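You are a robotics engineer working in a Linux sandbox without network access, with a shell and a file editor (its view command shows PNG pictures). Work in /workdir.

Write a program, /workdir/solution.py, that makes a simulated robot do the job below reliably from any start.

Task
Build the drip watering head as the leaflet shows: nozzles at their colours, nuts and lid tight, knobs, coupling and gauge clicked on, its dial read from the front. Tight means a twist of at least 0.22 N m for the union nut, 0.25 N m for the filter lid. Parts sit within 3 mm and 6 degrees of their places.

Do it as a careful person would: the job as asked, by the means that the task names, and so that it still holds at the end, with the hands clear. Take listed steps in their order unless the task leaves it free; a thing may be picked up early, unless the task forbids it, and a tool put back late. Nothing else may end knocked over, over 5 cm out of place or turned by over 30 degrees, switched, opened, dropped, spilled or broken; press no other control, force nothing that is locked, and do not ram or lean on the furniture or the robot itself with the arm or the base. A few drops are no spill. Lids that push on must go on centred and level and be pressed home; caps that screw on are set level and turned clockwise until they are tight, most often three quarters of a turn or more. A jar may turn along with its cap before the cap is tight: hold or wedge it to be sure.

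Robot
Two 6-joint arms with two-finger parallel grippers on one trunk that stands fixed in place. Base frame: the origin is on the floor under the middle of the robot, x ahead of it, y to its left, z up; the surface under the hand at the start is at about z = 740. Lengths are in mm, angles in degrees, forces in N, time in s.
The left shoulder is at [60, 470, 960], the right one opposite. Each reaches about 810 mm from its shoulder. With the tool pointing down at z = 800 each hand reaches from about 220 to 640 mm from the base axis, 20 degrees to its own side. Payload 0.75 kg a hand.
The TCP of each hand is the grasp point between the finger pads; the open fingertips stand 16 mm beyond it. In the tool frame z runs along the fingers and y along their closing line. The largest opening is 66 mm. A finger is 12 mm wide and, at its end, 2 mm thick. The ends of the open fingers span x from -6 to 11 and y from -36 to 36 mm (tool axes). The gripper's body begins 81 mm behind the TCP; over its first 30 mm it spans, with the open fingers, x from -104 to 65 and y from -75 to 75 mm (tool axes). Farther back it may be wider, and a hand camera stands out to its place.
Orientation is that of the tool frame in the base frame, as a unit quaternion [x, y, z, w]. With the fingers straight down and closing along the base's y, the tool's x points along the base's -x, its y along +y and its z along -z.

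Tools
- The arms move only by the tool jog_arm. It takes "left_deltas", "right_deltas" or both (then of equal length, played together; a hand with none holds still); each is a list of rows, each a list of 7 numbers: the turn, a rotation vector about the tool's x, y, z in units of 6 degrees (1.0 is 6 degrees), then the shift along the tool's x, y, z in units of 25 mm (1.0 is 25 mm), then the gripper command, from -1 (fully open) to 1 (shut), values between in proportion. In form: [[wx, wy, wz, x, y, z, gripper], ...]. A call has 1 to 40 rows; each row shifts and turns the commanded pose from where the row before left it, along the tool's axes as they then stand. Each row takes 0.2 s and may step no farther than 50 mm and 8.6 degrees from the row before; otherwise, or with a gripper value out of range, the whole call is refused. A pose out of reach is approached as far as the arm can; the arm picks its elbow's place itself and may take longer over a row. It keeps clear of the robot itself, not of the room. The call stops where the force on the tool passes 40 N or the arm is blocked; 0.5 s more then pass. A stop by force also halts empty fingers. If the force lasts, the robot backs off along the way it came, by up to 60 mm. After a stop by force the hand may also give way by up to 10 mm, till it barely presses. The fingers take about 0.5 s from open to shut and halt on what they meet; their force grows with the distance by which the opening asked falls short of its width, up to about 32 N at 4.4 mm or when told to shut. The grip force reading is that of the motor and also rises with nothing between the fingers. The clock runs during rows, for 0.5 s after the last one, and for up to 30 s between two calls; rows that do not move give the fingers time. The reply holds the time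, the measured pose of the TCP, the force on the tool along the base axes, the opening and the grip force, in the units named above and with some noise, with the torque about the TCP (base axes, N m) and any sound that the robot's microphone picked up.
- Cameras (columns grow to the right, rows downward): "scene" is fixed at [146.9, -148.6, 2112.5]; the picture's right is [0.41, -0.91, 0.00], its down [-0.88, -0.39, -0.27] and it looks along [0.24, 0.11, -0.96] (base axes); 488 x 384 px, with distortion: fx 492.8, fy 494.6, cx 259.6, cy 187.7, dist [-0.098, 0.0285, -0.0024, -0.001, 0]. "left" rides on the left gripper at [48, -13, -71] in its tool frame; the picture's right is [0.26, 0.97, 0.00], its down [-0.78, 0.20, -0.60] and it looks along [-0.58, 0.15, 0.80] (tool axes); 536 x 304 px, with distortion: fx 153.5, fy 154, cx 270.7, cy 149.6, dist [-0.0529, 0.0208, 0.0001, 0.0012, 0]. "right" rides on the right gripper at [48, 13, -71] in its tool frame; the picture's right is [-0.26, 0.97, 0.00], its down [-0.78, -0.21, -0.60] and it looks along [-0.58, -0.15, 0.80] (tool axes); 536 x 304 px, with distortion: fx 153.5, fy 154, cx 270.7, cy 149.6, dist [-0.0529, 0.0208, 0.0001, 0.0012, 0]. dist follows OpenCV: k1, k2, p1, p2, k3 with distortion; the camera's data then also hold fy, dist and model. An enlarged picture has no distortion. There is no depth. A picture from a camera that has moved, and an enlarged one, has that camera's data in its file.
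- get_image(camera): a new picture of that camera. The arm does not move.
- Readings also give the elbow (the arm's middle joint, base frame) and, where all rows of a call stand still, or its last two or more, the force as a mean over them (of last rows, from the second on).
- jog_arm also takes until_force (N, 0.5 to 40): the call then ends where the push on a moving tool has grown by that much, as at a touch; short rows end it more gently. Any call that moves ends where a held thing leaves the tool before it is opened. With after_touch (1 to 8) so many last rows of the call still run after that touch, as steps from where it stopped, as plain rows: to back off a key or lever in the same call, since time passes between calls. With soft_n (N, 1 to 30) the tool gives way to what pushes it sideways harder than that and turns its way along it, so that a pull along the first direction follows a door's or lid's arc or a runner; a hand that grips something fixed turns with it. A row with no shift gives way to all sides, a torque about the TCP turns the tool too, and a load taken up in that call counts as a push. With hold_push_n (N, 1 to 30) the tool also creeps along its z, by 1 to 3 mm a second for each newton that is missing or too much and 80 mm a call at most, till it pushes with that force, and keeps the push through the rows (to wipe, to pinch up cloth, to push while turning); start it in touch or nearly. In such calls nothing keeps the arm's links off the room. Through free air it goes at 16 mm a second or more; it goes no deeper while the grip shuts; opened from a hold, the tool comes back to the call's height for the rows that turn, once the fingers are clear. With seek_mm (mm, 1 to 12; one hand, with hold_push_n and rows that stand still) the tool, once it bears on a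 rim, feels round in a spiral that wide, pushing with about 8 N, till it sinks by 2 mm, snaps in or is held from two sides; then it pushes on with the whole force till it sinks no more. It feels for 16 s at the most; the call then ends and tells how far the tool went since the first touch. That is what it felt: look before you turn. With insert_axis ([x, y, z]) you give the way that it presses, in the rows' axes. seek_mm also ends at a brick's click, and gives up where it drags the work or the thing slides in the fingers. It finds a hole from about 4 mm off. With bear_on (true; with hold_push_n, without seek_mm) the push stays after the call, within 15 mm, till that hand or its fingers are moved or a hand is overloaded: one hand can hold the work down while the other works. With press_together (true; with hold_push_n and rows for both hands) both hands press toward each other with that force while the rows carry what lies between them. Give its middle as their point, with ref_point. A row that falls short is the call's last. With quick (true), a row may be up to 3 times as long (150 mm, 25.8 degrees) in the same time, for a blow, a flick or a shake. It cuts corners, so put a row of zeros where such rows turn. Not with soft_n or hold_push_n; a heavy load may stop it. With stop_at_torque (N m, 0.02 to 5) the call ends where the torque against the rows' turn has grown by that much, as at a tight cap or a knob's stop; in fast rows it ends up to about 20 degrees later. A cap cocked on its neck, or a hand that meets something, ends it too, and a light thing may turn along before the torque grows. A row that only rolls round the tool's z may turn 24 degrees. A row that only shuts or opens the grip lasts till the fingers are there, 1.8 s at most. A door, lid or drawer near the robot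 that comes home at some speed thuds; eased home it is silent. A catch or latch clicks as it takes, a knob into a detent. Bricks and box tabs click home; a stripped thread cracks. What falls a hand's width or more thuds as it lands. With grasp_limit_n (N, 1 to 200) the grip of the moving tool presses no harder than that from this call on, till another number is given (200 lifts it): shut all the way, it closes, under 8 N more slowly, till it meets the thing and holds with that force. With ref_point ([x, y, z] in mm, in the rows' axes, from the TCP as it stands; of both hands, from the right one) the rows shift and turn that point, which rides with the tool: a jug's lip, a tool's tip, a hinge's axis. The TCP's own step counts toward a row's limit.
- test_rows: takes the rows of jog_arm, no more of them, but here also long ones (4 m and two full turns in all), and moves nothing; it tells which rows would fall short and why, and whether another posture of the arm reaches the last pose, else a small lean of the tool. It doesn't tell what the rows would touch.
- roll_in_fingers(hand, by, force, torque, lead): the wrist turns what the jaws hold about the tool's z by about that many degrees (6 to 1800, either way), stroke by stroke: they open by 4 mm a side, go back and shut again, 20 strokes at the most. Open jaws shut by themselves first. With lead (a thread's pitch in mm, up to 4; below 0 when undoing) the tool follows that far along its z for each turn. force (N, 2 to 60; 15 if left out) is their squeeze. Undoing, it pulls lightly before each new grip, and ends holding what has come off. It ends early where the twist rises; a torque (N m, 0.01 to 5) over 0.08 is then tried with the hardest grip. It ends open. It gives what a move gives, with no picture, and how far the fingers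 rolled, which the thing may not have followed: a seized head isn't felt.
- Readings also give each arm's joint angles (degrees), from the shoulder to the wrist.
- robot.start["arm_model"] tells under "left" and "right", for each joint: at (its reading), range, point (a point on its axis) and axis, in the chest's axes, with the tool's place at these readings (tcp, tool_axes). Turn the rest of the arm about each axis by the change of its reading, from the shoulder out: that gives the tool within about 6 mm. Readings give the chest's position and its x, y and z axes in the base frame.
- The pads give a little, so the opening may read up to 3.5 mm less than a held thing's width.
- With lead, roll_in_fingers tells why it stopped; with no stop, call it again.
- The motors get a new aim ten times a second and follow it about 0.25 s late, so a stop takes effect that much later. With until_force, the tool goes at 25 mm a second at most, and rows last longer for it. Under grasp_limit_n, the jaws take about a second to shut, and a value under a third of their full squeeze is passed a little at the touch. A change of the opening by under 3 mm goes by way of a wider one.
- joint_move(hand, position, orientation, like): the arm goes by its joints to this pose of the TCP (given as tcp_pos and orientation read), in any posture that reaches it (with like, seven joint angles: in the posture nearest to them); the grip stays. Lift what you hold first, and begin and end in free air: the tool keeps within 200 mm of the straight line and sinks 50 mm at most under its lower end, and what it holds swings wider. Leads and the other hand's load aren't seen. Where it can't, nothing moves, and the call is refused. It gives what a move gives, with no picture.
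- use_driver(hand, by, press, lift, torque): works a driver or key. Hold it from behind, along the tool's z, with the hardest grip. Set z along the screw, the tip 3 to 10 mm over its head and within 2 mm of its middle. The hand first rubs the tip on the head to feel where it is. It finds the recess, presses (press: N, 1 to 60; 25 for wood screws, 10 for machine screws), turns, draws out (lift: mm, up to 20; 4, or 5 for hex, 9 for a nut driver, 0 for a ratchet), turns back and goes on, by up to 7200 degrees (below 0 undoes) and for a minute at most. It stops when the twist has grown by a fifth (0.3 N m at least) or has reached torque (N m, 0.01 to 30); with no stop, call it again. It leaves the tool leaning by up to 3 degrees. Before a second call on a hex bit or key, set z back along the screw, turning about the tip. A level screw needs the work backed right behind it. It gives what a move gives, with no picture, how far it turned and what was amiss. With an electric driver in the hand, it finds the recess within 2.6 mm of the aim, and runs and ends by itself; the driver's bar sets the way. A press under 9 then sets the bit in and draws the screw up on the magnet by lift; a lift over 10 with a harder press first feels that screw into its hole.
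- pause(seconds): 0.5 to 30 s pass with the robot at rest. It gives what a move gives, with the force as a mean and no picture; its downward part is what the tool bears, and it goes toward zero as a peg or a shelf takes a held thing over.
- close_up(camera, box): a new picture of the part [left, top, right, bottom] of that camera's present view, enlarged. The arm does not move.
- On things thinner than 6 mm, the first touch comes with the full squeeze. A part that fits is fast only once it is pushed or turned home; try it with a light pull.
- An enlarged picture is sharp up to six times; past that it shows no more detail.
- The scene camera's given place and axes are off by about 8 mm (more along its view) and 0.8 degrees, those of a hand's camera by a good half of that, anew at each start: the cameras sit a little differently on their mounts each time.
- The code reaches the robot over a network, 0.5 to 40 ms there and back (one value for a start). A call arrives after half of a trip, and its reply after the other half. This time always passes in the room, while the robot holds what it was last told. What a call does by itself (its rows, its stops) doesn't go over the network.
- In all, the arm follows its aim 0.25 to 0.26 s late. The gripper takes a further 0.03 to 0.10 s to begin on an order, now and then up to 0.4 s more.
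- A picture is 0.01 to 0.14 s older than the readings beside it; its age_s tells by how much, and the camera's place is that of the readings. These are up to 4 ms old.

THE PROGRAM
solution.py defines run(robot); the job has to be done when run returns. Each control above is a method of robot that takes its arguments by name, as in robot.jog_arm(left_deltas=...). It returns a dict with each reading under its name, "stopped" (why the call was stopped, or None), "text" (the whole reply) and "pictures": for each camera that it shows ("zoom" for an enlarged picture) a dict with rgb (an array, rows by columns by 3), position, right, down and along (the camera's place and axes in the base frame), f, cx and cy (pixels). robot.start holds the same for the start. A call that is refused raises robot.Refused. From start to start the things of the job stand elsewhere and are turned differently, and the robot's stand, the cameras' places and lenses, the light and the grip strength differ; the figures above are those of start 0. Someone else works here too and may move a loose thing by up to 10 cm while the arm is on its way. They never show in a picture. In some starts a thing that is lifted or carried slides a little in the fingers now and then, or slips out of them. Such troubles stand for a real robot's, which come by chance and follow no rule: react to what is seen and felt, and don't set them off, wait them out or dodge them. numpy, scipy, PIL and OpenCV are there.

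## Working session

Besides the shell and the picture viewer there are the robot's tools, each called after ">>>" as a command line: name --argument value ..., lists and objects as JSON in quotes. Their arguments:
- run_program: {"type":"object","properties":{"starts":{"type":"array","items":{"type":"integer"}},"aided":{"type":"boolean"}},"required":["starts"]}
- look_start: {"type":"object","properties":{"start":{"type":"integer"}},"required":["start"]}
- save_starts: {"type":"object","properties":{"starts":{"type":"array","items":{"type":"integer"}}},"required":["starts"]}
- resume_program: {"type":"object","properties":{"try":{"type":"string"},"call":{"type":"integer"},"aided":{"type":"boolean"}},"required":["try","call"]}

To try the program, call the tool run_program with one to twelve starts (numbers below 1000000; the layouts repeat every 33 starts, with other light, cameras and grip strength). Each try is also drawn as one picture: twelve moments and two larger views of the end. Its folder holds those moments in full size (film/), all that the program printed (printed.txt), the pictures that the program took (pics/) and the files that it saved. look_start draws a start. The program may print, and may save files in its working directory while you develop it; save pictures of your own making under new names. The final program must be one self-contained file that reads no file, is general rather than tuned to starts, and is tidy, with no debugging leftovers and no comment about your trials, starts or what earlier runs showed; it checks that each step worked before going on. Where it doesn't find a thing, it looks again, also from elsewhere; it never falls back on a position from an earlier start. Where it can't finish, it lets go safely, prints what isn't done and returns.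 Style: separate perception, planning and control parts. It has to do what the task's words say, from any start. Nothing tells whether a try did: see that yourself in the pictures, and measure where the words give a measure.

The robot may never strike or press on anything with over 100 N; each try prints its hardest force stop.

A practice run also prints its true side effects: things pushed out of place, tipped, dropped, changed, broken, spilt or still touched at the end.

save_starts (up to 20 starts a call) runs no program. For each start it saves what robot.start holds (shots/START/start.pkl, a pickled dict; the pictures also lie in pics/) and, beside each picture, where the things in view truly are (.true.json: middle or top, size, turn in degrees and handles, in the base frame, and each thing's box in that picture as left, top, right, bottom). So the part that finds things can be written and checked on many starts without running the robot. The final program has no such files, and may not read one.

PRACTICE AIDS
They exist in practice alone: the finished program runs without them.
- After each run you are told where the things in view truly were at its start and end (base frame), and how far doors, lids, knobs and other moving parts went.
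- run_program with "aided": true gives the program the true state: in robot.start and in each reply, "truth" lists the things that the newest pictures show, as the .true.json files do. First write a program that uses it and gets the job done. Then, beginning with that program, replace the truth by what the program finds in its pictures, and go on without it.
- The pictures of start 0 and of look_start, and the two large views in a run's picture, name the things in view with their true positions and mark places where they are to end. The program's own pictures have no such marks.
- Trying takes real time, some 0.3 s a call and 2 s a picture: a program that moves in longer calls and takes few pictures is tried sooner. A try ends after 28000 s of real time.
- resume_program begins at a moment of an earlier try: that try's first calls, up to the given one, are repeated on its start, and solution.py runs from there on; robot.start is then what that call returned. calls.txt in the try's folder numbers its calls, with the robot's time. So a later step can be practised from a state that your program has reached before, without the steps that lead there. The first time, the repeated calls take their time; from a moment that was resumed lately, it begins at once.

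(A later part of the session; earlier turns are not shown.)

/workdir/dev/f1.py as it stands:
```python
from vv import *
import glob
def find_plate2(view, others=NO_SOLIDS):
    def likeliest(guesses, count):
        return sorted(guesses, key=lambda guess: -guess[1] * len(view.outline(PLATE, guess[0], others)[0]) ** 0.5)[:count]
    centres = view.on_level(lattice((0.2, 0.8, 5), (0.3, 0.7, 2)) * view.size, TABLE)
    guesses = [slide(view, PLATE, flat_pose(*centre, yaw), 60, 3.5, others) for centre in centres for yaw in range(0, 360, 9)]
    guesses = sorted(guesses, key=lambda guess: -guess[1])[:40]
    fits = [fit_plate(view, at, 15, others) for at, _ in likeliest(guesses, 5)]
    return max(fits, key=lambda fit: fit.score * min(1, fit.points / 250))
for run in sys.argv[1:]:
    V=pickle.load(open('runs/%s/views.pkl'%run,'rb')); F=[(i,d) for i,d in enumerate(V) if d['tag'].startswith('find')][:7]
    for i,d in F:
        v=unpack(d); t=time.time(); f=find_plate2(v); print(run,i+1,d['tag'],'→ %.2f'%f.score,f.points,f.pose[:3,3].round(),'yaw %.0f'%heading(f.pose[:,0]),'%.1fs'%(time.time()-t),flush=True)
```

```bash
cd /workdir && cat src/30_vision.py | sed -n 1,190p; cat runs/045_start364/pics/440_zoom.json; ls dev | tr '\n' ' '; sed -n '60,200p' dev/trace.py
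```

```text
# ======================================================================================
# Perception: pictures
# ======================================================================================

NO_SOLIDS = np.zeros((0, 7))


def hidden_by(solids, eye, points, margin):
    """Which points lie behind one of the cylinders, each grown by the margin."""
    axis = solids[:, 3:6] - solids[:, :3]
    height, axis, origin, rays = length(axis), unit(axis), eye - solids[:, :3], points - eye
    level, climb = (origin * axis).sum(1), rays @ axis.T
    a = (rays ** 2).sum(1)[:, None] - climb ** 2 + 1e-9
    b = rays @ origin.T - climb * level
    c = (origin ** 2).sum(1) - level ** 2 - (solids[:, 6] + margin) ** 2
    root = np.sqrt(np.maximum(b * b - a * c, 0))
    climb = np.where(abs(climb) < 1e-6, 1e-6, climb)
    ends = (-margin - level) / climb, (height + margin - level) / climb
    enter, leave = np.maximum((-b - root) / a, np.minimum(*ends)), np.minimum((-b + root) / a, np.maximum(*ends))
    return ((enter < leave) & (enter < 1) & (leave > 0)).any(1)


class View:
    """An undistorted picture, with the pose of its camera and of the hand that carries it."""

    def __init__(self, picture, camera, tool=None, gap=0.0, gains=1.0):
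        self.rgb = picture["rgb"]
        self.size = np.array(self.rgb.shape[1::-1])
        self.focal, self.centre = picture["f"], np.array([picture["cx"], picture["cy"]])
        self.camera, self.tool, self.gap = camera, tool, gap
        self.smooth = cv2.GaussianBlur((self.rgb * gains).astype(np.float32), (0, 0), 0.9)
        self.grain = float(np.percentile(length(np.diff(self.smooth[::3], axis=1)), 30))
        self.heeded = np.ones(self.rgb.shape[:2], np.float32)       # the pixels whose edges count
        self.maps = {}

    @property
    def eye(self):
        return self.camera[:3, 3]

    def local(self, points):
        return (points - self.eye) @ self.camera[:3, :3]

    def pixels(self, points):
        local = self.local(points)
        return local[..., :2] / np.maximum(local[..., 2:], 1) * self.focal + self.centre

    def on_level(self, pixels, z):
        """Where the rays through the pixels meet a level plane."""
        flat = (pixels - self.centre) / self.focal
        rays = np.concatenate([flat, np.ones_like(flat[..., :1])], -1) @ self.camera[:3, :3].T
        return self.eye + rays * (z - self.eye[2]) / np.minimum(rays[..., 2:], -1e-3)

    def scale(self, point):
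        """Pixels per mm at a point."""
        return self.focal / max(self.local(point)[2], 30)

    def behind_fingers(self, points, margin=0.7):
        hidden = np.zeros(len(points), bool)
        if self.tool is None:
            return hidden
        local = carry(inverse(self.tool), np.vstack([self.eye, points]))
        for side, planes in itertools.product((-1, 1), FINGER_PLANES):
            outside = (local * (1, side, 1) - (0, self.gap / 2, 0)) @ planes[:, :3].T + planes[:, 3] - margin
            slope = outside[1:] - outside[0]
            crossing = -outside[0] / np.where(abs(slope) < 1e-9, 1e-9, slope)
            hidden |= np.where(slope < 0, crossing, 0).max(1) < np.where(slope >= 0, crossing, 1).min(1).clip(max=1)
        return hidden

    def shows(self, points, own=NO_SOLIDS, others=NO_SOLIDS):
        pixels = self.pixels(points)
        shown = (self.local(points)[:, 2] > 10) & (pixels > 3).all(1) & (pixels < self.size - 4).all(1)
        shown[shown] = ~hidden_by(own, self.eye, points[shown], -0.35)
        shown[shown] = ~(hidden_by(others, self.eye, points[shown], 0.7) | self.behind_fingers(points[shown]))
        return shown

    def outline(self, shape, at, others=NO_SOLIDS, spacing=5.0):
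        """The visible edge points of a shape (in its own frame), their pixels and their normals."""
        points, directions = shape.edges(carry(inverse(at), self.eye), spacing / self.scale(at[:3, 3]))
        shown = self.shows(carry(at, points), shape.solids(at), others)
        points, directions = points[shown], directions[shown]
        pixels = self.pixels(carry(at, points))
        along = unit(self.pixels(carry(at, points + 0.1 * directions)) - pixels)
        return points, pixels, along[:, ::-1] * (1, -1)

    def sample(self, pixels):
        pixels = pixels.astype(np.float32)
        return cv2.remap(self.smooth, pixels[..., 0], pixels[..., 1], cv2.INTER_LINEAR, borderMode=cv2.BORDER_REPLICATE)

    def contrast(self, shape, at):
        """How clearly the fainter parts of a shape's outline stand out."""
        _, pixels, normals = self.outline(shape, at)
        return np.percentile(length(self.sample(pixels[None] + 2 * normals) - self.sample(pixels[None] - 2 * normals)), 25)

    def edges_across(self, pixels, normals, reach):
        """Along each normal: the offsets of the picture's edges, and their strengths from 0 to 1."""
        offsets, along = np.arange(-reach - 2, reach + 3), normals[:, None, ::-1] * (1, -1)
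        line = pixels[:, None] + offsets[:, None] * normals[:, None]
        before, middle, after = (self.sample(line + k * along) for k in (-1.5, 0, 1.5))
        profile = (before + middle + after) / 3
        slope = length(profile[:, 2:] - profile[:, :-2]) / 2
        left, top, right = slope[:, :-2], slope[:, 1:-1], slope[:, 2:]
        crosswise = length(after - before)[:, 2:-2] / 3
        floor = 1.2 + 1.5 * self.grain
        heeded = cv2.remap(self.heeded, line[:, 2:-2].astype(np.float32), None, cv2.INTER_NEAREST) > 0
        peak = (top >= left) & (top > right) & (top > floor) & (top > 1.3 * crosswise) & heeded
        where = offsets[2:-2] + np.where(peak, 0.5 * (left - right) / np.minimum(left - 2 * top + right, -1e-6), 0)
        return where, np.where(peak, top / (top + 2 * floor), 0)

    def direction_maps(self, shrink):
        """How much each pixel of the shrunken picture looks like an edge of each of 8 directions."""
        if shrink not in self.maps:
            small, heeded = (cv2.resize(image, None, fx=1 / shrink, fy=1 / shrink, interpolation=cv2.INTER_AREA)
                             for image in (self.smooth, self.heeded))
            gx, gy = cv2.Sobel(small, -1, 1, 0) / 8, cv2.Sobel(small, -1, 0, 1) / 8
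            xx, xy, yy = (gx * gx).sum(2), (gx * gy).sum(2), (gy * gy).sum(2)
            strength = heeded * np.sqrt(xx + yy) / (np.sqrt(xx + yy) + 12)
            maps = []
            for a in np.arange(8) * np.pi / 8:
                share = (xx * np.cos(a) ** 2 + xy * np.sin(2 * a) + yy * np.sin(a) ** 2) / (xx + yy + 1e-3)
                maps.append(cv2.GaussianBlur((share ** 3 - 0.3) * strength, (0, 0), 0.8))
            self.maps[shrink] = np.array(maps, np.float32)
        return self.maps[shrink]


@dataclass
class Fit:
    pose: np.ndarray
    score: float = 0.0      # the share of the visible outline that lies on edges of the picture
    points: int = 0

    @property
    def evidence(self):
        """Tells a whole outline from one that explains only a piece of the thing."""
        return (self.score - 0.35) * np.sqrt(self.points)


def slide(view, shape, at, reach, grain, others=NO_SOLIDS):
    """Slides a shape level, by up to the reach, to where its outline fits best; gives the pose and a score."""
    scale = view.scale(at[:3, 3])
    shrink = int(max(1, round(grain * scale)))
    _, pixels, normals = view.outline(shape, at, others, spacing=2.5 * shrink)
    if len(pixels) < 8:
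        return at, 0.0
    span = int(reach * scale / shrink) + 1
    maps = np.pad(view.direction_maps(shrink), ((0, 0), (span, span + 1), (span, span + 1)))
    windows = np.lib.stride_tricks.sliding_window_view(maps, (2 * span + 1, 2 * span + 1), axis=(1, 2))
    cells = ((pixels + 0.5) / shrink).astype(int)
    bins = np.round(np.arctan2(normals[:, 1], normals[:, 0]) / np.pi * 8).astype(int) % 8
    scores = windows[bins, cells[:, 1], cells[:, 0]].mean(0)
    step = (np.array(np.unravel_index(scores.argmax(), scores.shape))[::-1] - span) * shrink
    here, there = view.on_level(np.array([pixels.mean(0), pixels.mean(0) + step]), at[2, 3] + 10)
    return shifted(at, there - here), float(scores.max())


def fit_edges(view, shape, start, spread, capture, others=NO_SOLIDS, prior=None, worth=15, axes=np.eye(3)):
    """Moves a shape till its outline lies on the picture's edges, which may be `capture` mm away.

    `spread` tells how far the pose may be from the prior one (by default the start), as a twist in the axes.
    `worth` is the number of independent measurements that the whole outline is good for.
    """
    at, prior = start, start if prior is None else prior
    scale, both = view.scale(start[:3, 3]), np.kron(np.eye(2), axes)
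    stiffness = both / np.square(spread) @ both.T
    fine = max(0.8, 0.15 * scale)
    rounds = int(np.log(max(capture * scale / fine, 1)) / np.log(1.5)) + 2
    for width in np.geomspace(max(capture * scale, fine), fine, rounds):
        points, pixels, normals = view.outline(shape, at, others)
        if len(points) < 10:
            return Fit(start)
        where, strength = view.edges_across(pixels, normals, int(2.5 * width) + 1)
        for _ in range(4):
            world = carry(at, points)
            offset = ((view.pixels(world) - pixels) * normals).sum(1)
            weights = strength * np.exp(-0.5 * ((where - offset[:, None]) / width) ** 2)
            total = weights.sum(1)
            error = (weights * where).sum(1) / (total + 1e-9) - offset
            trust = total / (total + 0.2) * min(1, worth / len(points)) / (0.5 * width) ** 2
            local = view.local(world)
            pull = np.c_[normals, -(normals * local[:, :2]).sum(1) / local[:, 2]] * view.focal / local[:, 2:]
            pull = pull @ view.camera[:3, :3].T
            jacobian = np.c_[pull, np.radians(np.cross(world - at[:3, 3], pull))]
            at = moved(at, np.linalg.solve(jacobian.T @ (jacobian * trust[:, None]) + stiffness,
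                                           jacobian.T @ (trust * error) + stiffness @ twist_between(at, prior)))
    near = (strength > 0) & (abs(where - offset[:, None]) < max(1.2, 0.35 * scale))
    return Fit(at, float(near.any(1).mean()), len(points))
{"position": [354.7, -308.5, 948.3], "right": [-0.9911, -0.1223, 0.0515], "down": [-0.028, 0.5721, 0.8197], "along": [-0.1297, 0.811, -0.5704], "f": 479.4, "cx": 271.1, "cy": 404.8, "age_s": 0.025}L.py ba0.py ba1.py ba2.py cal.pkl cal1.py cal2.py d1.py d2.py d3.py d4.py d5.py dbg.py edge0.py ex1.py ex10r.py ex11r.py ex12r.py ex13r.py ex14r.py ex15r.py ex2.py ex20.py ex21.py ex22.py ex23.py ex24.py ex25.py ex26.py ex27.py ex3.py ex4.py ex5.py ex6.py ex7.py ex7r.py ex8.py ex9.py ex9r.py exlib.py f0.py f1.py f2.py f3.py f3a.pkl f3b.pkl f4.py f5.py f6.py f7.py f8.py final_045.py fing1.py fing2.py fing3.py fing4.py fr1.py fr2.py fr3.py fr4.py fr5.py fr6.py fr7.py g1.py g2.py g3.py g4.py g9.py gask.pkl gasket_views.pkl kin0.py lib.py m.py m1.png m1.py m2.png m2.py m3.png m4.png mont.py mounts.pkl n1.py p1.py p13.py p2.py par.pkl par2.pkl poses0.pkl prof.py rect.py s1.py s2.py s3.py s4.py s5.py s6.py s7.py s8.py s9.py sh.py st.py st1.py st2.py st3.py sub.py t.png t1.py t2.png ta.png tile.py tmp.py trace.py v1.py vv.py w1.py w2.py w3.py w4.py wb.pkl def _seated(r,v,seat,P,f):
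    at=P@seat.at(seat.height); o=np.vstack([PLATE.solids(P)])
    say('  SEATED',*map(bool,r),'%.2f'%f.score,f.points,twist_between(at,f.pose)[:5].round(1),np.round([share_of(v,'red',carry(P@seat.at(seat.rim),circle(q,0,24))) for q in (6.5,12.3)],2) if seat.kind is SEAL else '',keep(v,'seated %.2f'%f.score,(seat.kind.shape,f.pose,o),kind=seat.kind.name,plate=P,seat=(seat.x,seat.y),start=at))
wrapf('judge_seat',_seated)
def truth(job,names=None):
    r=job.body.robot.get_image(camera='scene'); ST['calls']+=1
    return [(t['name'],t['centre'],t['yaw'],t['tilt']) for t in r.get('truth',[]) if names is None or t['name'] in names]
def _fill(job,seat):
    say('=====',seat.kind.name,seat.x,'call',ST['calls'],'real %.0f'%(time.time()-ST['t0']))
    robot=job.body.robot; job.body.robot=None
    try: open('state%d.pkl'%ST['calls'],'wb').write(freeze(job))
    finally: job.body.robot=robot
import io
NAMED={id(v):('kind',i) for i,v in enumerate(KINDS)}; 
def freeze(job):
    class P(pickle.Pickler):
        def persistent_id(s,o): return NAMED.get(id(o)) or (('class',o.__name__) if isinstance(o,type) and globals().get(o.__name__) is o and o.__module__==Job.__module__ else None)
    f=io.BytesIO(); P(f,2).dump(job); return f.getvalue()
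def thaw(path):
    class U(pickle.Unpickler):
        def persistent_load(s,k): return KINDS[k[1]] if k[0]=='kind' else globals()[k[1]]
    return U(open(path,'rb')).load()
wrapm(Job,'fill',before=_fill)
wrapm(Job,'get_ready',after=lambda r,j:say('READY',j.bench.plate,j.lookout.label_colours(),len(j.bench.loose),['%s %.2f %s'%(p.kind.name.split()[-1],p.score,p.centre.round().astype(int)) for p in j.bench.loose],j.bench.boards))
def _rec(job):
    say('RECOVER','call',ST['calls'],' '.join(ST['steps']) if ST.get('base') is not None else ''); ST['base']=ST['press']=None
    for arm in job.body.arms.values():
        if arm.tool[2,3]<900: say('  ',arm.hand,arm.tool[:3,3].round(),arm.gap,keep(arm.look(around(carry(arm.tool,FINGERTIP),60,30,10)),'trouble'))
wrapm(Job,'recover',before=_rec)
_print=print
def print(*a,**k):
    if 'file' not in k:
        say('PRINT',*a)
        if len(a)>1 and isinstance(a[1],Exception) and not isinstance(a[1],Trouble): say('BUG',traceback.format_exc())
        if a and a[0]=='Trouble:' and 'plate' in str(a[1]) and 'pf' in ST: f,v,g,o=ST['pf']; say(keep(v,'lastplate %.2f'%f.score,(PLATE,f.pose,o),start=g))
    _print(*a,**k)
_run=run; RESUME=None
def run(robot):
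    try:
        if RESUME:
            job=thaw(RESUME); job.body.robot=robot; job.build(); job.attempt(3,job.finish)
        else: _run(robot)
    except BaseException: say(traceback.format_exc()); raise
    finally: say('END calls',ST['calls'],'real %.0f'%(time.time()-ST['t0'])); pickle.dump(VIEWS,open('views.pkl','wb'))
```

View /workdir/runs/045_start364/pics/442_zoom.png

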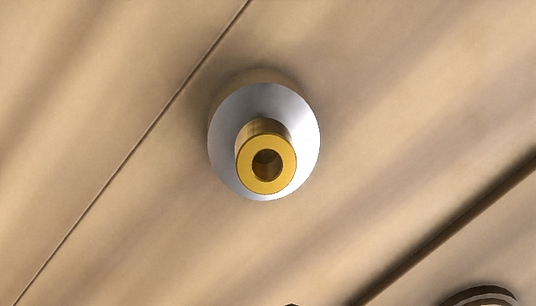

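```bash
cd /workdir && cat dev/dbg.py dev/vv.py; for f in dev/fr6.py dev/fr7.py; do echo "## $f"; cat $f; done; grep -l "FALLEN" runs/*/log.txt | while read f; do echo $f $(grep -c FALLEN $f) $(grep "fallen?" $f | awk '{print $3,$4}' | sort | uniq -c | tr '\n' ' '); done
```

```text
# ---------------- development helpers
import pickle, time, os
np.set_printoptions(precision=2, suppress=True, linewidth=200)
def draw(view, shape, at, others=NO_SOLIDS, im=None, col=(0,255,0), sc=1.5):
    if im is None: im=cv2.resize(np.ascontiguousarray(view.rgb[:,:,::-1]),None,fx=sc,fy=sc,interpolation=cv2.INTER_CUBIC)
    for p in view.outline(shape,at,others,3)[1]: cv2.circle(im,tuple(np.round(((p+.5)*sc-.5)*16).astype(int)),9,col,-1,cv2.LINE_AA,4)
    return im
def sheet(ims,cols,name):
    h=max(i.shape[0] for i in ims);w=max(i.shape[1] for i in ims)
    ims=[cv2.copyMakeBorder(i,0,h-i.shape[0],0,w-i.shape[1],0) for i in ims]
    while len(ims)%cols: ims.append(ims[0]*0)
    cv2.imwrite(name,np.vstack([np.hstack(ims[i:i+cols]) for i in range(0,len(ims),cols)]))
def label(im,text):
    cv2.putText(im,text,(3,14),0,.5,(0,0,0),3); cv2.putText(im,text,(3,14),0,.5,(0,255,255),1); return im
def pack(v,**k):
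    return dict(png=cv2.imencode('.png',v.rgb)[1],f=v.focal,cx=v.centre[0],cy=v.centre[1],camera=v.camera,tool=v.tool,gap=v.gap,gains=(v.smooth.mean((0,1))/(v.rgb.mean((0,1))+1e-6)),**k)
def unpack(d): return View(dict(d,rgb=cv2.imdecode(d['png'],1)),d['camera'],d['tool'],d['gap'],d.get('gains',1.0))
import sys; sys.path.insert(0,'dev')
from L import *
KN={k.name:k for k in KINDS}
_c={}
def views(run):
    if run not in _c: _c[run]=pickle.load(open('runs/%s/views.pkl'%run,'rb'))
    return _c[run]
def getv(run,n):
    d=views(run)[n-1]; return unpack(d),d
def crop(v,pts,size=520,shape=None,at=None,others=NO_SOLIDS):
    p=v.pixels(pts); c=(p.min(0)+p.max(0))/2; h=(p.max(0)-p.min(0)).max()/2*1.15; s=size/2/h
    M=np.array([[s,0,size/2-s*c[0]],[0,s,size/2-s*c[1]]]); im=cv2.warpAffine(np.ascontiguousarray(v.rgb[:,:,::-1]),M,(size,size),flags=cv2.INTER_CUBIC)
    im=(255*(im/255.)**0.7).astype(np.uint8)
    if shape:
        for q in v.outline(shape,at,others,7)[1]: cv2.circle(im,tuple(np.round((M@[*q,1])*16).astype(int)),14,(255,0,255),-1,cv2.LINE_AA,4)
    return im
if __name__=='__main__':
    ims=[]
    for a in sys.argv[2:]:
        run,ns=a.split(':')
        for n in ns.split(','):
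            v,d=getv(run,int(n)); k=KN[d['kind']]; at=d['things'][0][0]
            ims.append(label(crop(v,carry(at,k.hull),520,k.shape,at),n+' '+d['tag']))
    sheet(ims,int(sys.argv[1]),'dev/t.png')
## dev/fr6.py
import pickle,sys,numpy as np
sys.path.insert(0,'dev')
from lib import *
np.set_printoptions(precision=2, suppress=True, linewidth=220, formatter={'float':lambda x:'%5.2f'%x})
log,m=pickle.load(open(sys.argv[1],'rb')); h=int(sys.argv[2]); K=Kinematics(m[HANDS[h]],np.array([0,0,960.]))
prev=None
for e in log[int(sys.argv[3]):int(sys.argv[4])]:
    tag,t,c,q,f=e[:5]
    T,J=K.jacobian(q[h]); tau=np.degrees(J[:3]).T@f[h][:3]/1000+J[3:].T@f[h][3:]
    if prev is not None: print('%-5s'%(tag),'q',q[h]-log[0][3][h],'c-q',c[h]-q[h],e[5][HANDS[h]+'_tcp_pos'],np.array(e[5][HANDS[h]+'_joint angles'])[[0,1,3,4,5,6]].tolist())
    prev=e
## dev/fr7.py
import pickle,sys,numpy as np
sys.path.insert(0,'dev')
from lib import *
np.set_printoptions(precision=2, suppress=True, linewidth=220, formatter={'float':lambda x:'%5.2f'%x})
for run in('013_start3','013_start8'):
  log,m=pickle.load(open('runs/%s/log.pkl'%run,'rb'))
  for h in(0,1):
    K=Kinematics(m[HANDS[h]],np.array([0,0,960.]))
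    idx=[i for i,e in enumerate(log) if e[0]=='long']
    for n,i in enumerate(idx):
        E=log[i:i+28]; w=(-1)**n; g=lambda k:E[k][2][h]-E[k][3][h]
        fw=np.mean([g(k) for k in range(6,13)],0); rv=np.mean([g(k) for k in (21,22)],0)
        print(run[-2:],h,'tau',K.weight_torques(E[5][3][h])[1:3],'half',w*(fw-rv)/2,'mid',(fw+rv)/2,'down',g(2)[1:3],'moved',(E[23][3][h]-E[13][3][h])[1])
runs/034_start220/log.txt 4 2 filter screen 1 union nut 20 valve knob
runs/034_start221/log.txt 3 1 filter gasket 1 rubber seal 1 union nut
runs/034_start222/log.txt 3 1 filter lid 1 red nozzle 1 valve knob
runs/034_start223/log.txt 3 1 blue nozzle 1 hose coupling 1 rubber seal
runs/034_start224/log.txt 4 1 pressure gauge 1 union nut 1 valve knob
runs/034_start225/log.txt 161 3 filter gasket 78 filter screen 20 pressure gauge 1 rubber seal 1 union nut
runs/034_start226/log.txt 4 1 blue nozzle 1 filter gasket 1 hose coupling 1 valve knob
runs/034_start227/log.txt 196 1 filter lid 268 pressure gauge 1 rubber seal 7 union nut
runs/034_start228/log.txt 3 1 hose coupling 1 union nut 1 valve knob
runs/034_start229/log.txt 34 20 filter screen 20 pressure gauge 1 rubber seal 1 union nut
runs/036_start222/log.txt 1 1 filter lid
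runs/037_start246/log.txt 1 1 hose coupling
runs/037_start250/log.txt 1 1 rubber seal
runs/037_start252/log.txt 2 1 filter gasket 1 pressure gauge
runs/038_start266/log.txt 1 1 filter gasket
runs/040_start281/log.txt 1 201 filter gasket
runs/044_start357/log.txt 1 1 hose coupling
```

```bash
cd /workdir && ls runs/034_start22{4,5,7,9}/views.pkl runs/037_start252/views.pkl; for r in 034_start224 037_start252; do grep -A7 "fallen? pressure" runs/$r/log.txt | cut -c1-170 | head -24; done; for r in 034_start225 034_start227 034_start229; do echo $r; grep -B3 -A8 -m1 "fallen? pressure" runs/$r/log.txt | cut -c1-170; done; ls -t dev/*.py | head -20 | tr '\n' ' '; grep -l Clutter dev/*.py
```

```text
runs/034_start224/views.pkl
runs/034_start225/views.pkl
runs/034_start227/views.pkl
runs/034_start229/views.pkl
runs/037_start252/views.pkl
 702.9   fallen? pressure gauge [[547, -87, 745]] v106
 710.6   FALLEN 0.67 329 [524. -91. 757.] tilt 1 v107
 719.9   FALLEN 0.78 310 [525. -92. 754.] tilt 0 v108
 719.9  approach pressure gauge [525. -92. 756.] right pitch 10 cost 1.4 to [391. -41. 790.]
 726.0   part pressure gauge 0.92 at [524.5 -91.4 740.6] tilt 0 d [-0.2  0.7  0.6] v109
 726.0   dial 79 q 0.66
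 726.0  approach pressure gauge [525. -91. 757.] right pitch 15 cost 0.9 to [391. -41. 790.]
 728.3   part pressure gauge 0.98 at [524.2 -91.6 740.7] tilt 1 d [-0.4 -0.2  0.1] v110
 625.8   fallen? pressure gauge [[615, -197, 746], [634, -204, 772]] v98
 630.8   FALLEN 0.79 301 [ 613. -196.  764.] tilt 1 v99
 630.8  approach pressure gauge [ 613. -196.  764.] right pitch 15 cost 2.6 to [388. -31. 790.]
 634.2   part pressure gauge 0.97 at [ 612.2 -197.2  749.2] tilt 1 d [-0.7 -0.6  0.8] v100
 634.2   dial -95 q 0.67
 634.2  approach pressure gauge [ 612. -197.  765.] right pitch 15 cost 1.6 to [388. -31. 790.]
 636.2   part pressure gauge 0.95 at [ 611.9 -197.1  749. ] tilt 1 d [-0.3  0.2 -0.2] v101
 636.2   dial -95 q 0.72
034_start225
2473.7   plate 0.83 362 d [-0.7  1.4 -1.2  0.2 -0.4 -0.5]  v376
2473.7   SEATED True True 0.87 106 [-0.4  0.3 -0.1  0.5  0.6]  v377
2473.7 ===== pressure gauge 78 call 1098 real 2735
2482.9   fallen? pressure gauge [[326, 91, 764], [292, -46, 743], [281, 9, 784], [400, 113, 750]] v378
2488.4   FALLEN 0.48 349 [342.  95. 762.] tilt 64 v379
2496.7   FALLEN 0.40 357 [339.  86. 777.] tilt 65 v380
2509.1   FALLEN 0.33 301 [290. -57. 755.] tilt 63 v381
2517.1   FALLEN 0.33 297 [293. -62. 750.] tilt 119 v382
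2526.5   fallen? pressure gauge [[325, 84, 759], [275, 20, 789], [305, 96, 772], [256, 80, 792], [267, 1, 752], [281, 109, 792]] v383
2531.9   FALLEN 0.51 311 [346.  87. 754.] tilt 61 v384
2540.2   FALLEN 0.34 271 [349.  91. 761.] tilt 94 v385
2548.4   FALLEN 0.34 403 [290.  15. 792.] tilt 77 v386
034_start227
1601.6    right [ 641. -186.  865.] 0.0 v229
1615.6 find_plate 0.83 636 [344.  29. 739.] v230
1615.6 ===== pressure gauge 78 call 1267 real 1948
1623.7   fallen? pressure gauge [] v231
1627.9   fallen? pressure gauge [[679, -107, 775]] v232
1632.5   fallen? pressure gauge [] v233
1636.2   fallen? pressure gauge [] v234
1640.6   fallen? pressure gauge [[678, -128, 772], [675, -109, 774], [708, -84, 741], [716, -156, 746]] v235
1645.5   fallen? pressure gauge [[789, -175, 752]] v236
1650.6   fallen? pressure gauge [[648, -103, 780], [658, -128, 773], [660, -86, 771], [690, -154, 751], [651, -65, 777]] v237
1654.8   fallen? pressure gauge [] v238
1658.6   fallen? pressure gauge [] v239
034_start229
1186.0    right [ 556. -137.  854.] 0.0 v198
1199.9 find_plate 0.81 569 [317.  37. 740.] v199
1199.9 ===== pressure gauge 78 call 586 real 1354
1208.0   fallen? pressure gauge [] v200
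1212.8   fallen? pressure gauge [] v201
1218.0   fallen? pressure gauge [] v202
1223.2   fallen? pressure gauge [] v203
1228.5   fallen? pressure gauge [] v204
1234.1   fallen? pressure gauge [] v205
1239.5   fallen? pressure gauge [] v206
1245.7   fallen? pressure gauge [] v207
1252.0   fallen? pressure gauge [] v208
dev/m.py dev/final_045.py dev/L.py dev/s9.py dev/s8.py dev/ex27.py dev/p13.py dev/trace.py dev/st.py dev/g9.py dev/s7.py dev/ex26.py dev/ex25.py dev/g4.py dev/g3.py dev/g2.py dev/s6.py dev/p2.py dev/s5.py dev/s4.py dev/L.py
dev/f3.py
dev/f5.py
dev/f7.py
dev/final_045.py
dev/trace.py
```

```bash
cd /workdir && cat dev/f5.py dev/f7.py dev/sh.py; for r in 034_start225 034_start227 034_start229; do echo $r; grep -n -E "gauge|dial|PRINT" runs/$r/log.txt | grep -v "fallen?" | cut -c1-150 | tail -14; done; python3 dev/sh.py 4 034_start224:106-108 037_start252:98-99 034_start225:378-380 034_start227:226-229 034_start229:195-198
```

```text
from f1 import *
KN={k.name:k for k in KINDS}
def tile(s,c,vp):
    vs=[v for v in D[s]['views'] if v['vp']==vp and v['tile'] is not None]
    if not vs: return None,None
    d=min(vs,key=lambda v:length((carry(v['plate'],v['tile'])-c)[:2])); v=unpack(d)
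    f=fit_plate(v,d['plate'],2.5,NO_SOLIDS); P=f.pose if f.score>.55 and f.points>60 else d['plate']
    P0=D[s]['views'][0]['plate']; T=P0@inverse(P); v.camera=T@v.camera; v.tool=T@v.tool
    return v,P0
def bench_of(s):
    P=D[s]['views'][0]['plate']; votes=sum(label_votes(unpack(v),v['plate']) for v in D[s]['views'] if v['tile'] is None)
    o=max(itertools.permutations(range(3)),key=lambda o:votes[range(3),o].sum())
    return Bench(plate=Mark(*P[:2,3],TABLE,heading(P[:,0])),seats=leaflet_steps([list(NOZZLES)[k] for k in o]))
if __name__=='__main__':
  OUT={}
  for s in sys.argv[1].split(','):
    bench=bench_of(s); F=fallen(s)
    for j,(n,c,t,y,l) in enumerate(F):
        kind=KN[n]
        if length(l[:2]-(0,65.7))<20: continue
        vs=[tile(s,c,vp) for vp in range(4)]; vs=[(v,P) for v,P in vs if v is not None and v.shows(around(c,kind.radius,5,5)).all()]
        if len(vs)<2: continue
        a=vs[0]; b=max(vs[1:],key=lambda v:-abs(35-angle_between(v[0].eye-c,a[0].eye-c)))
        A,B=Clutter(a[0],kind,bench),Clutter(b[0],kind,bench); res=[]
        def lat(at): d=carry(at,kind.middle)-c; ray=unit(c-a[0].eye); return length(d-ray*(d@ray))
        for f in A.candidates()[:4]:
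            g=A.confirm(f,B); m=carry(g.pose,kind.middle); e=length(m-c); other=min(length(m-q[1]) for q in F)<20
            res.append('%s%.2f'%('*' if e<12 else 'o' if other else '',g.score)+(' e%.0f t%d'%(e,angle_between(g.pose[:3,2],UP)) if e<12 else ''))
            if e<12 and g.score>.5: OUT.setdefault((s,j),(n,g.pose,g.score,c))
        print(s,n.split()[-1],'t%d'%t,' | '.join(res),flush=True)
  pickle.dump(OUT,open('dev/f3%s.pkl'%sys.argv[2],'wb'))
from f5 import *
O={**pickle.load(open('dev/f3a.pkl','rb')),**pickle.load(open('dev/f3b.pkl','rb'))}; ims=[]
for (s,j),(n,at,sc,c) in O.items():
    if 'knob' not in n or abs(at[2,2])<.7: continue
    k=KNOB; b=bench_of(s); vs=[tile(s,c,vp) for vp in range(4)]; vs=[(v,P) for v,P in vs if v is not None and v.shows(around(c,k.radius,5,5)).all()]
    a=vs[0]; bb=max(vs[1:],key=lambda v:-abs(35-angle_between(v[0].eye-c,a[0].eye-c))); fl=at@pose(2*k.middle,rot((180,0,0))); out=[]
    for v,_ in (a,bb):
        C=Clutter(v,k,b); out+=['%.2f/%d'%(f.score,f.points) for f in (C.fit(x,v.eye,[.01]*6,.8) for x in (at,fl))]
        ims.append(crop(v,around(c,18,10,10),240,k.shape,fl if fl[2,2]<0 else at))
    print(s,fallen(s)[j][2],out)
sheet(ims,6,'dev/t.png')
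import sys,cv2,glob; sys.path.insert(0,'dev')
from L import *
ims=[]
for a in sys.argv[2:]:
    if ':' in a:
        d,r=a.split(':')
        for part in r.split(','):
            lo,hi=(part.split('-')*2)[:2]; ims+=[cv2.imread('runs/%s/v%03d.jpg'%(d,i)) for i in range(int(lo),int(hi)+1)]
    else: ims.append(cv2.imread(a))
sheet([i for i in ims if i is not None],int(sys.argv[1]),'dev/t.png')
034_start225
583:3174.9  approach pressure gauge [ 624. -202.  764.] right pitch 20 cost 2.7 to [385. -37. 790.]
584:3183.4   part pressure gauge 0.97 at [ 622.6 -203.1  750. ] tilt 1 d [-1.7 -1.   2.5] v474
585:3183.4   dial 11 q 0.72
586:3183.4  approach pressure gauge [ 623. -203.  766.] right pitch 20 cost 3.5 to [385. -37. 790.]
587:3185.6   part pressure gauge 0.95 at [ 622.5 -203.5  750.2] tilt 1 d [-0.1 -0.4  0.2] v475
588:3185.6   dial 11 q 0.74
589:3187.4   part pressure gauge 0.94 at [ 622.4 -203.6  750.8] tilt 1 d [-0.1 -0.1  0.6] v476
590:3187.4   dial -49 q 0.71
595:3199.3   dial -50 q 0.71
598:3205.6   dial -50 q 0.71
601:3207.9   dial -50 q 0.71
606:3224.7   dial 0 q 0.74
668:3395.4 PRINT Trouble: dropped
789:3691.8 PRINT Trouble: dropped
034_start227
1533:6402.7 PRINT Trouble: the fingers closed to 17 mm on the yellow nozzle
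1543:6426.9 PRINT Trouble: the fingers closed to 18 mm on the yellow nozzle
1556:6454.1 PRINT Trouble: the fingers closed to 0 mm on the union nut
1585:6538.8 PRINT Trouble: the fingers closed to 31 mm on the union nut
1596:6560.5 PRINT Trouble: the union nut is not seen in its place
1665:6851.6 PRINT Trouble: no way to take the union nut at [254.  47. 768.]
1673:6869.1 PRINT Trouble: no way to take the union nut at [254.  47. 768.]
1678:6881.0 PRINT Trouble: no way to take the union nut at [254.  47. 768.]
1682:6892.2 PRINT Trouble: no way to take the union nut at [254.  47. 768.]
1686:6903.6 PRINT Trouble: no way to take the union nut at [254.  47. 768.]
1691:6915.2 PRINT Trouble: no way to take the union nut at [254.  47. 768.]
1695:6926.4 PRINT Trouble: no way to take the union nut at [254.  47. 768.]
1699:6937.5 PRINT Trouble: no way to take the union nut at [254.  47. 768.]
1703:6948.6 PRINT Trouble: no way to take the union nut at [254.  47. 768.]
034_start229
305:1338.0   part pressure gauge 0.52 at [ 559.  -137.1  748.6] tilt 0 d [ 1.4 -1.7 -2.9] v226
306:1338.0   dial -93 q 0.72
307:1338.0  approach pressure gauge [ 559. -137.  765.] right pitch 15 cost 0.9 to [375. -46. 790.]
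308:1340.1   part pressure gauge 0.94 at [ 558.1 -137.6  748.6] tilt 1 d [-0.9 -0.5  0. ] v227
309:1340.1   dial -93 q 0.69
310:1342.0   part pressure gauge 0.93 at [ 557.8 -137.7  749.2] tilt 1 d [-0.3 -0.1  0.6] v228
311:1342.0   dial -138 q 0.70
315:1350.9   dial -138 q 0.68
318:1354.7   dial -138 q 0.70
321:1356.7   dial -138 q 0.69
326:1376.2   dial 1 q 0.72
332:1387.0 PRINT Trouble: the valve knob is not seen any more
399:1565.2 PRINT Trouble: dropped
525:1863.9 PRINT Trouble: dropped
```

View /workdir/dev/t.png

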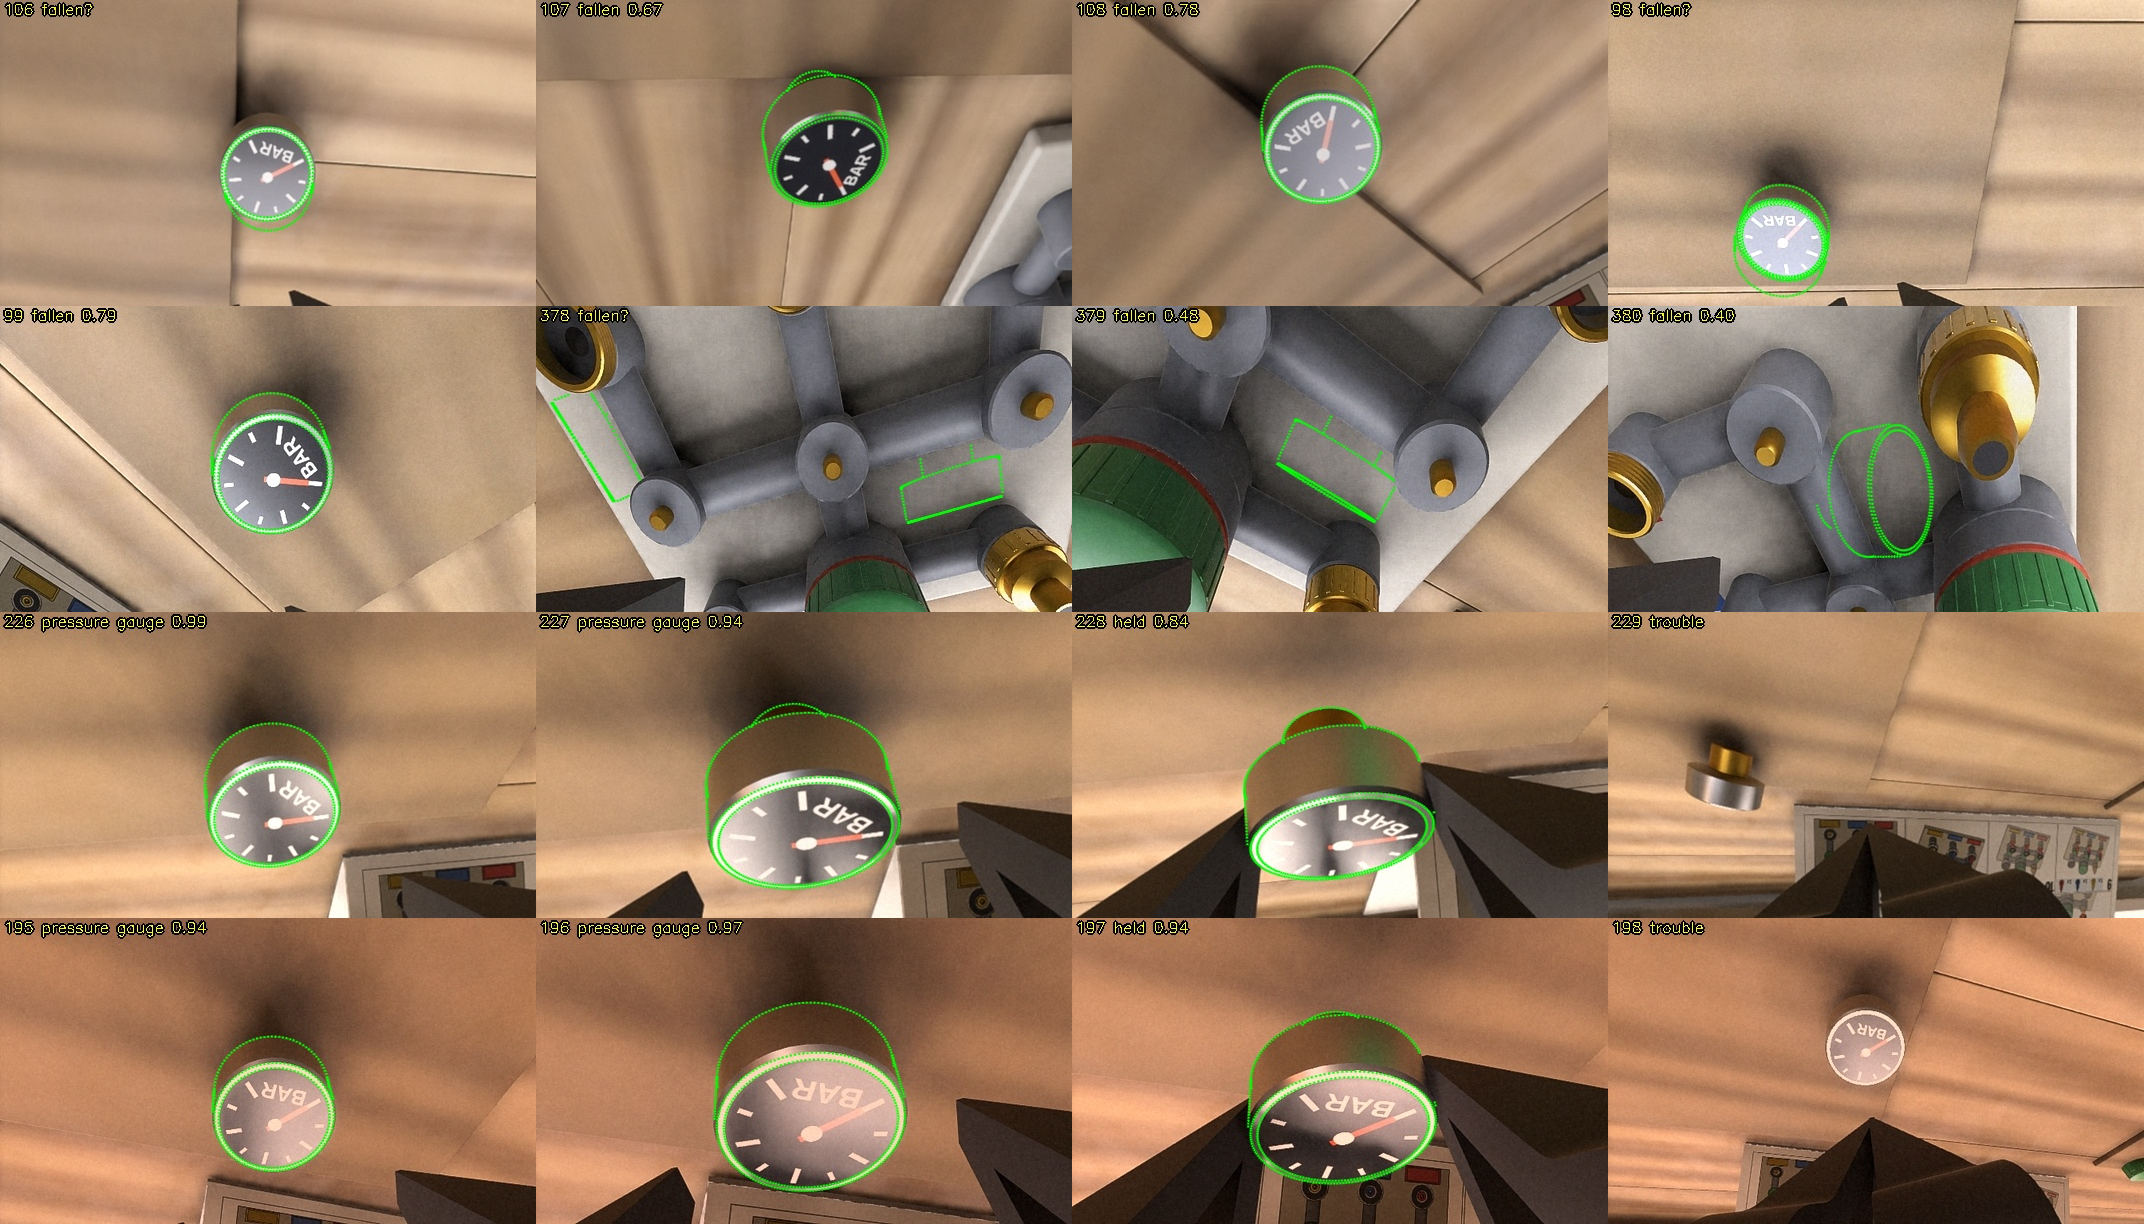

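```bash
cd /workdir && cp -r src src_045 && cat src/40_calibration.py | sed -n 1,60p; grep -n "def camera_pose\|def picture_pose\|def read_pose" -A6 src/10_geometry.py; cat dev/ex26.py dev/ex27.py | head -60; ls shots | tr '\n' ' '
```

```text
# ======================================================================================
# Perception: where the hands, their cameras and the plate truly are
# ======================================================================================

def picture_pose(picture):
    axes = np.column_stack([picture["right"], picture["down"], picture["along"]])
    return pose(picture["position"], Rotation.from_matrix(axes).as_matrix())


def read_pose(reply, hand):
    return pose(reply[hand + "_tcp_pos"], Rotation.from_quat(reply[hand + "_orientation"]).as_matrix())


@dataclass(eq=False)
class Mark:
    """A thing that stands still at a known height while it is looked at."""
    x: float
    y: float
    z: float
    yaw: float = 0.0

    @property
    def pose(self):
        return flat_pose(self.x, self.y, self.z, self.yaw)


class Calibration:
    """Learns from sightings of marks how far each arm lies from its readings.

    For each arm it keeps the joints' zero errors, their give under the arm's weight, and a turn of
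    the camera about the fingertips.
    """

    SPREAD = np.array([2.0, 2.0, 2.0, 4.0, 2.5, 4.0] + [0.02, 0.15, 0.5, 0.7, 0.7, 0.02] + [0.35] * 3)
    NOISE = np.array([0.35] * 3 + [0.1] * 3)

    def __init__(self, start):
        chest = np.array(start["chest position"])
        self.arms = {h: Kinematics(start["arm_model"][h], chest) for h in HANDS}
        self.given_mounts = {h: inverse(read_pose(start, h)) @ picture_pose(start["pictures"][h]) for h in HANDS}
        self.mounts = dict(self.given_mounts)
        self.errors = {h: np.zeros(len(self.SPREAD)) for h in HANDS}
        self.sightings = {h: [] for h in HANDS}

    def joint_errors(self, hand, angles):
        return self.errors[hand][:6] + self.errors[hand][6:12] * self.arms[hand].weight_torques(angles)

    def read_angles(self, hand, true):
        """The readings at which an arm's joints stand at true angles."""
        return true - self.joint_errors(hand, true - self.arms[hand].errors)

    def mount(self, hand):
        return moved(pose(FINGERTIP), np.r_[0, 0, 0, self.errors[hand][12:]]) @ pose(-FINGERTIP) @ self.mounts[hand]

    def add_sighting(self, hand, angles, mark, seen):
        """Takes in a mark's pose as the camera saw it. The first sightings and the latest ones are kept."""
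        sightings = self.sightings[hand]
        sightings.append((angles, self.arms[hand].weight_torques(angles), mark, seen))

def run(robot):
    try:
        job=Job(robot); job.attempt(3,job.get_ready); job.attempt(3,job.fill,job.bench.seats[0]); seat=job.bench.seats[1]; normal=Hands.PECKS
        rng=np.random.default_rng(int(robot.start['left_tcp_pos'][0]*10))
        for k in range(5):
            a,r=rng.uniform(0,6.28),(2,3,4,5,7)[k]; Hands.PECKS=[(r*np.cos(a),r*np.sin(a))]*2; say('OFFSET',Hands.PECKS[0])
            for n in range(7):
                job.attempt(1,job.fill,seat); Hands.PECKS=normal
                if seat.done: break
            say('RESULT',k,n,seat.done,seat.fast,truth(job,['filter gasket','filter screen']))
            if not seat.done or k==4: break
            part=Part(GASKET,job.bench.plate.pose@seat.at(seat.home+1.5)); seat.empty(); job.bench.loose.append(part)
            for n in range(4):
                if part in job.bench.loose and length((part.centre-job.bench.place(seat))[:2])<20: job.attempt(1,job.clear_away,part,None)
            say('CLEARED',truth(job,['filter gasket']))
        job.attempt(1,job.finish)
    except BaseException: say(traceback.format_exc()); raise

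def run(robot):
    try:
        job=Job(robot); job.attempt(3,job.get_ready); job.attempt(3,job.fill,job.bench.seats[0]); seat=job.bench.seats[1]; normal=Hands.PECKS
        job.vain_searches[GASKET]=5
        rng=np.random.default_rng(int(robot.start['left_tcp_pos'][0]*10))
        a,r=rng.uniform(0,6.28),rng.uniform(2,4.5); Hands.PECKS=[(r*np.cos(a),r*np.sin(a))]*2; say('OFFSET',r)
        wrapm(Hands,'level',before=lambda *a:say('TRUTH before',truth(job,['filter gasket'])),after=lambda *a:say('TRUTH after',truth(job,['filter gasket'])))
        for n in range(3):
            job.attempt(1,job.fill,seat)
            if seat.done: break
        say('RESULT',n,seat.done,seat.fast,truth(job,['filter gasket','filter screen']))
        if seat.done and not seat.fast:
            Hands.PECKS=normal; job.attempt(2,job.fill,job.bench.seats[2]); say('RESULT lid',job.bench.seats[2].done,truth(job,['filter gasket','filter lid']))
        job.attempt(1,job.finish)
    except BaseException: say(traceback.format_exc()); raise
    finally: pickle.dump(VIEWS,open('views.pkl','wb'))
0 1 10 11 12 13 14 15 16 17 18 19 2 20 21 22 23 24 25 26 27 28 29 3 30 31 32 33 34 35 36 37 38 39 4 5 6 7 8 9 
```

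>>> save_starts --starts '[364]'

```text
shots/364: start.pkl, pics/000_scene.true.json, pics/000_right.true.json, pics/000_left.true.json
```

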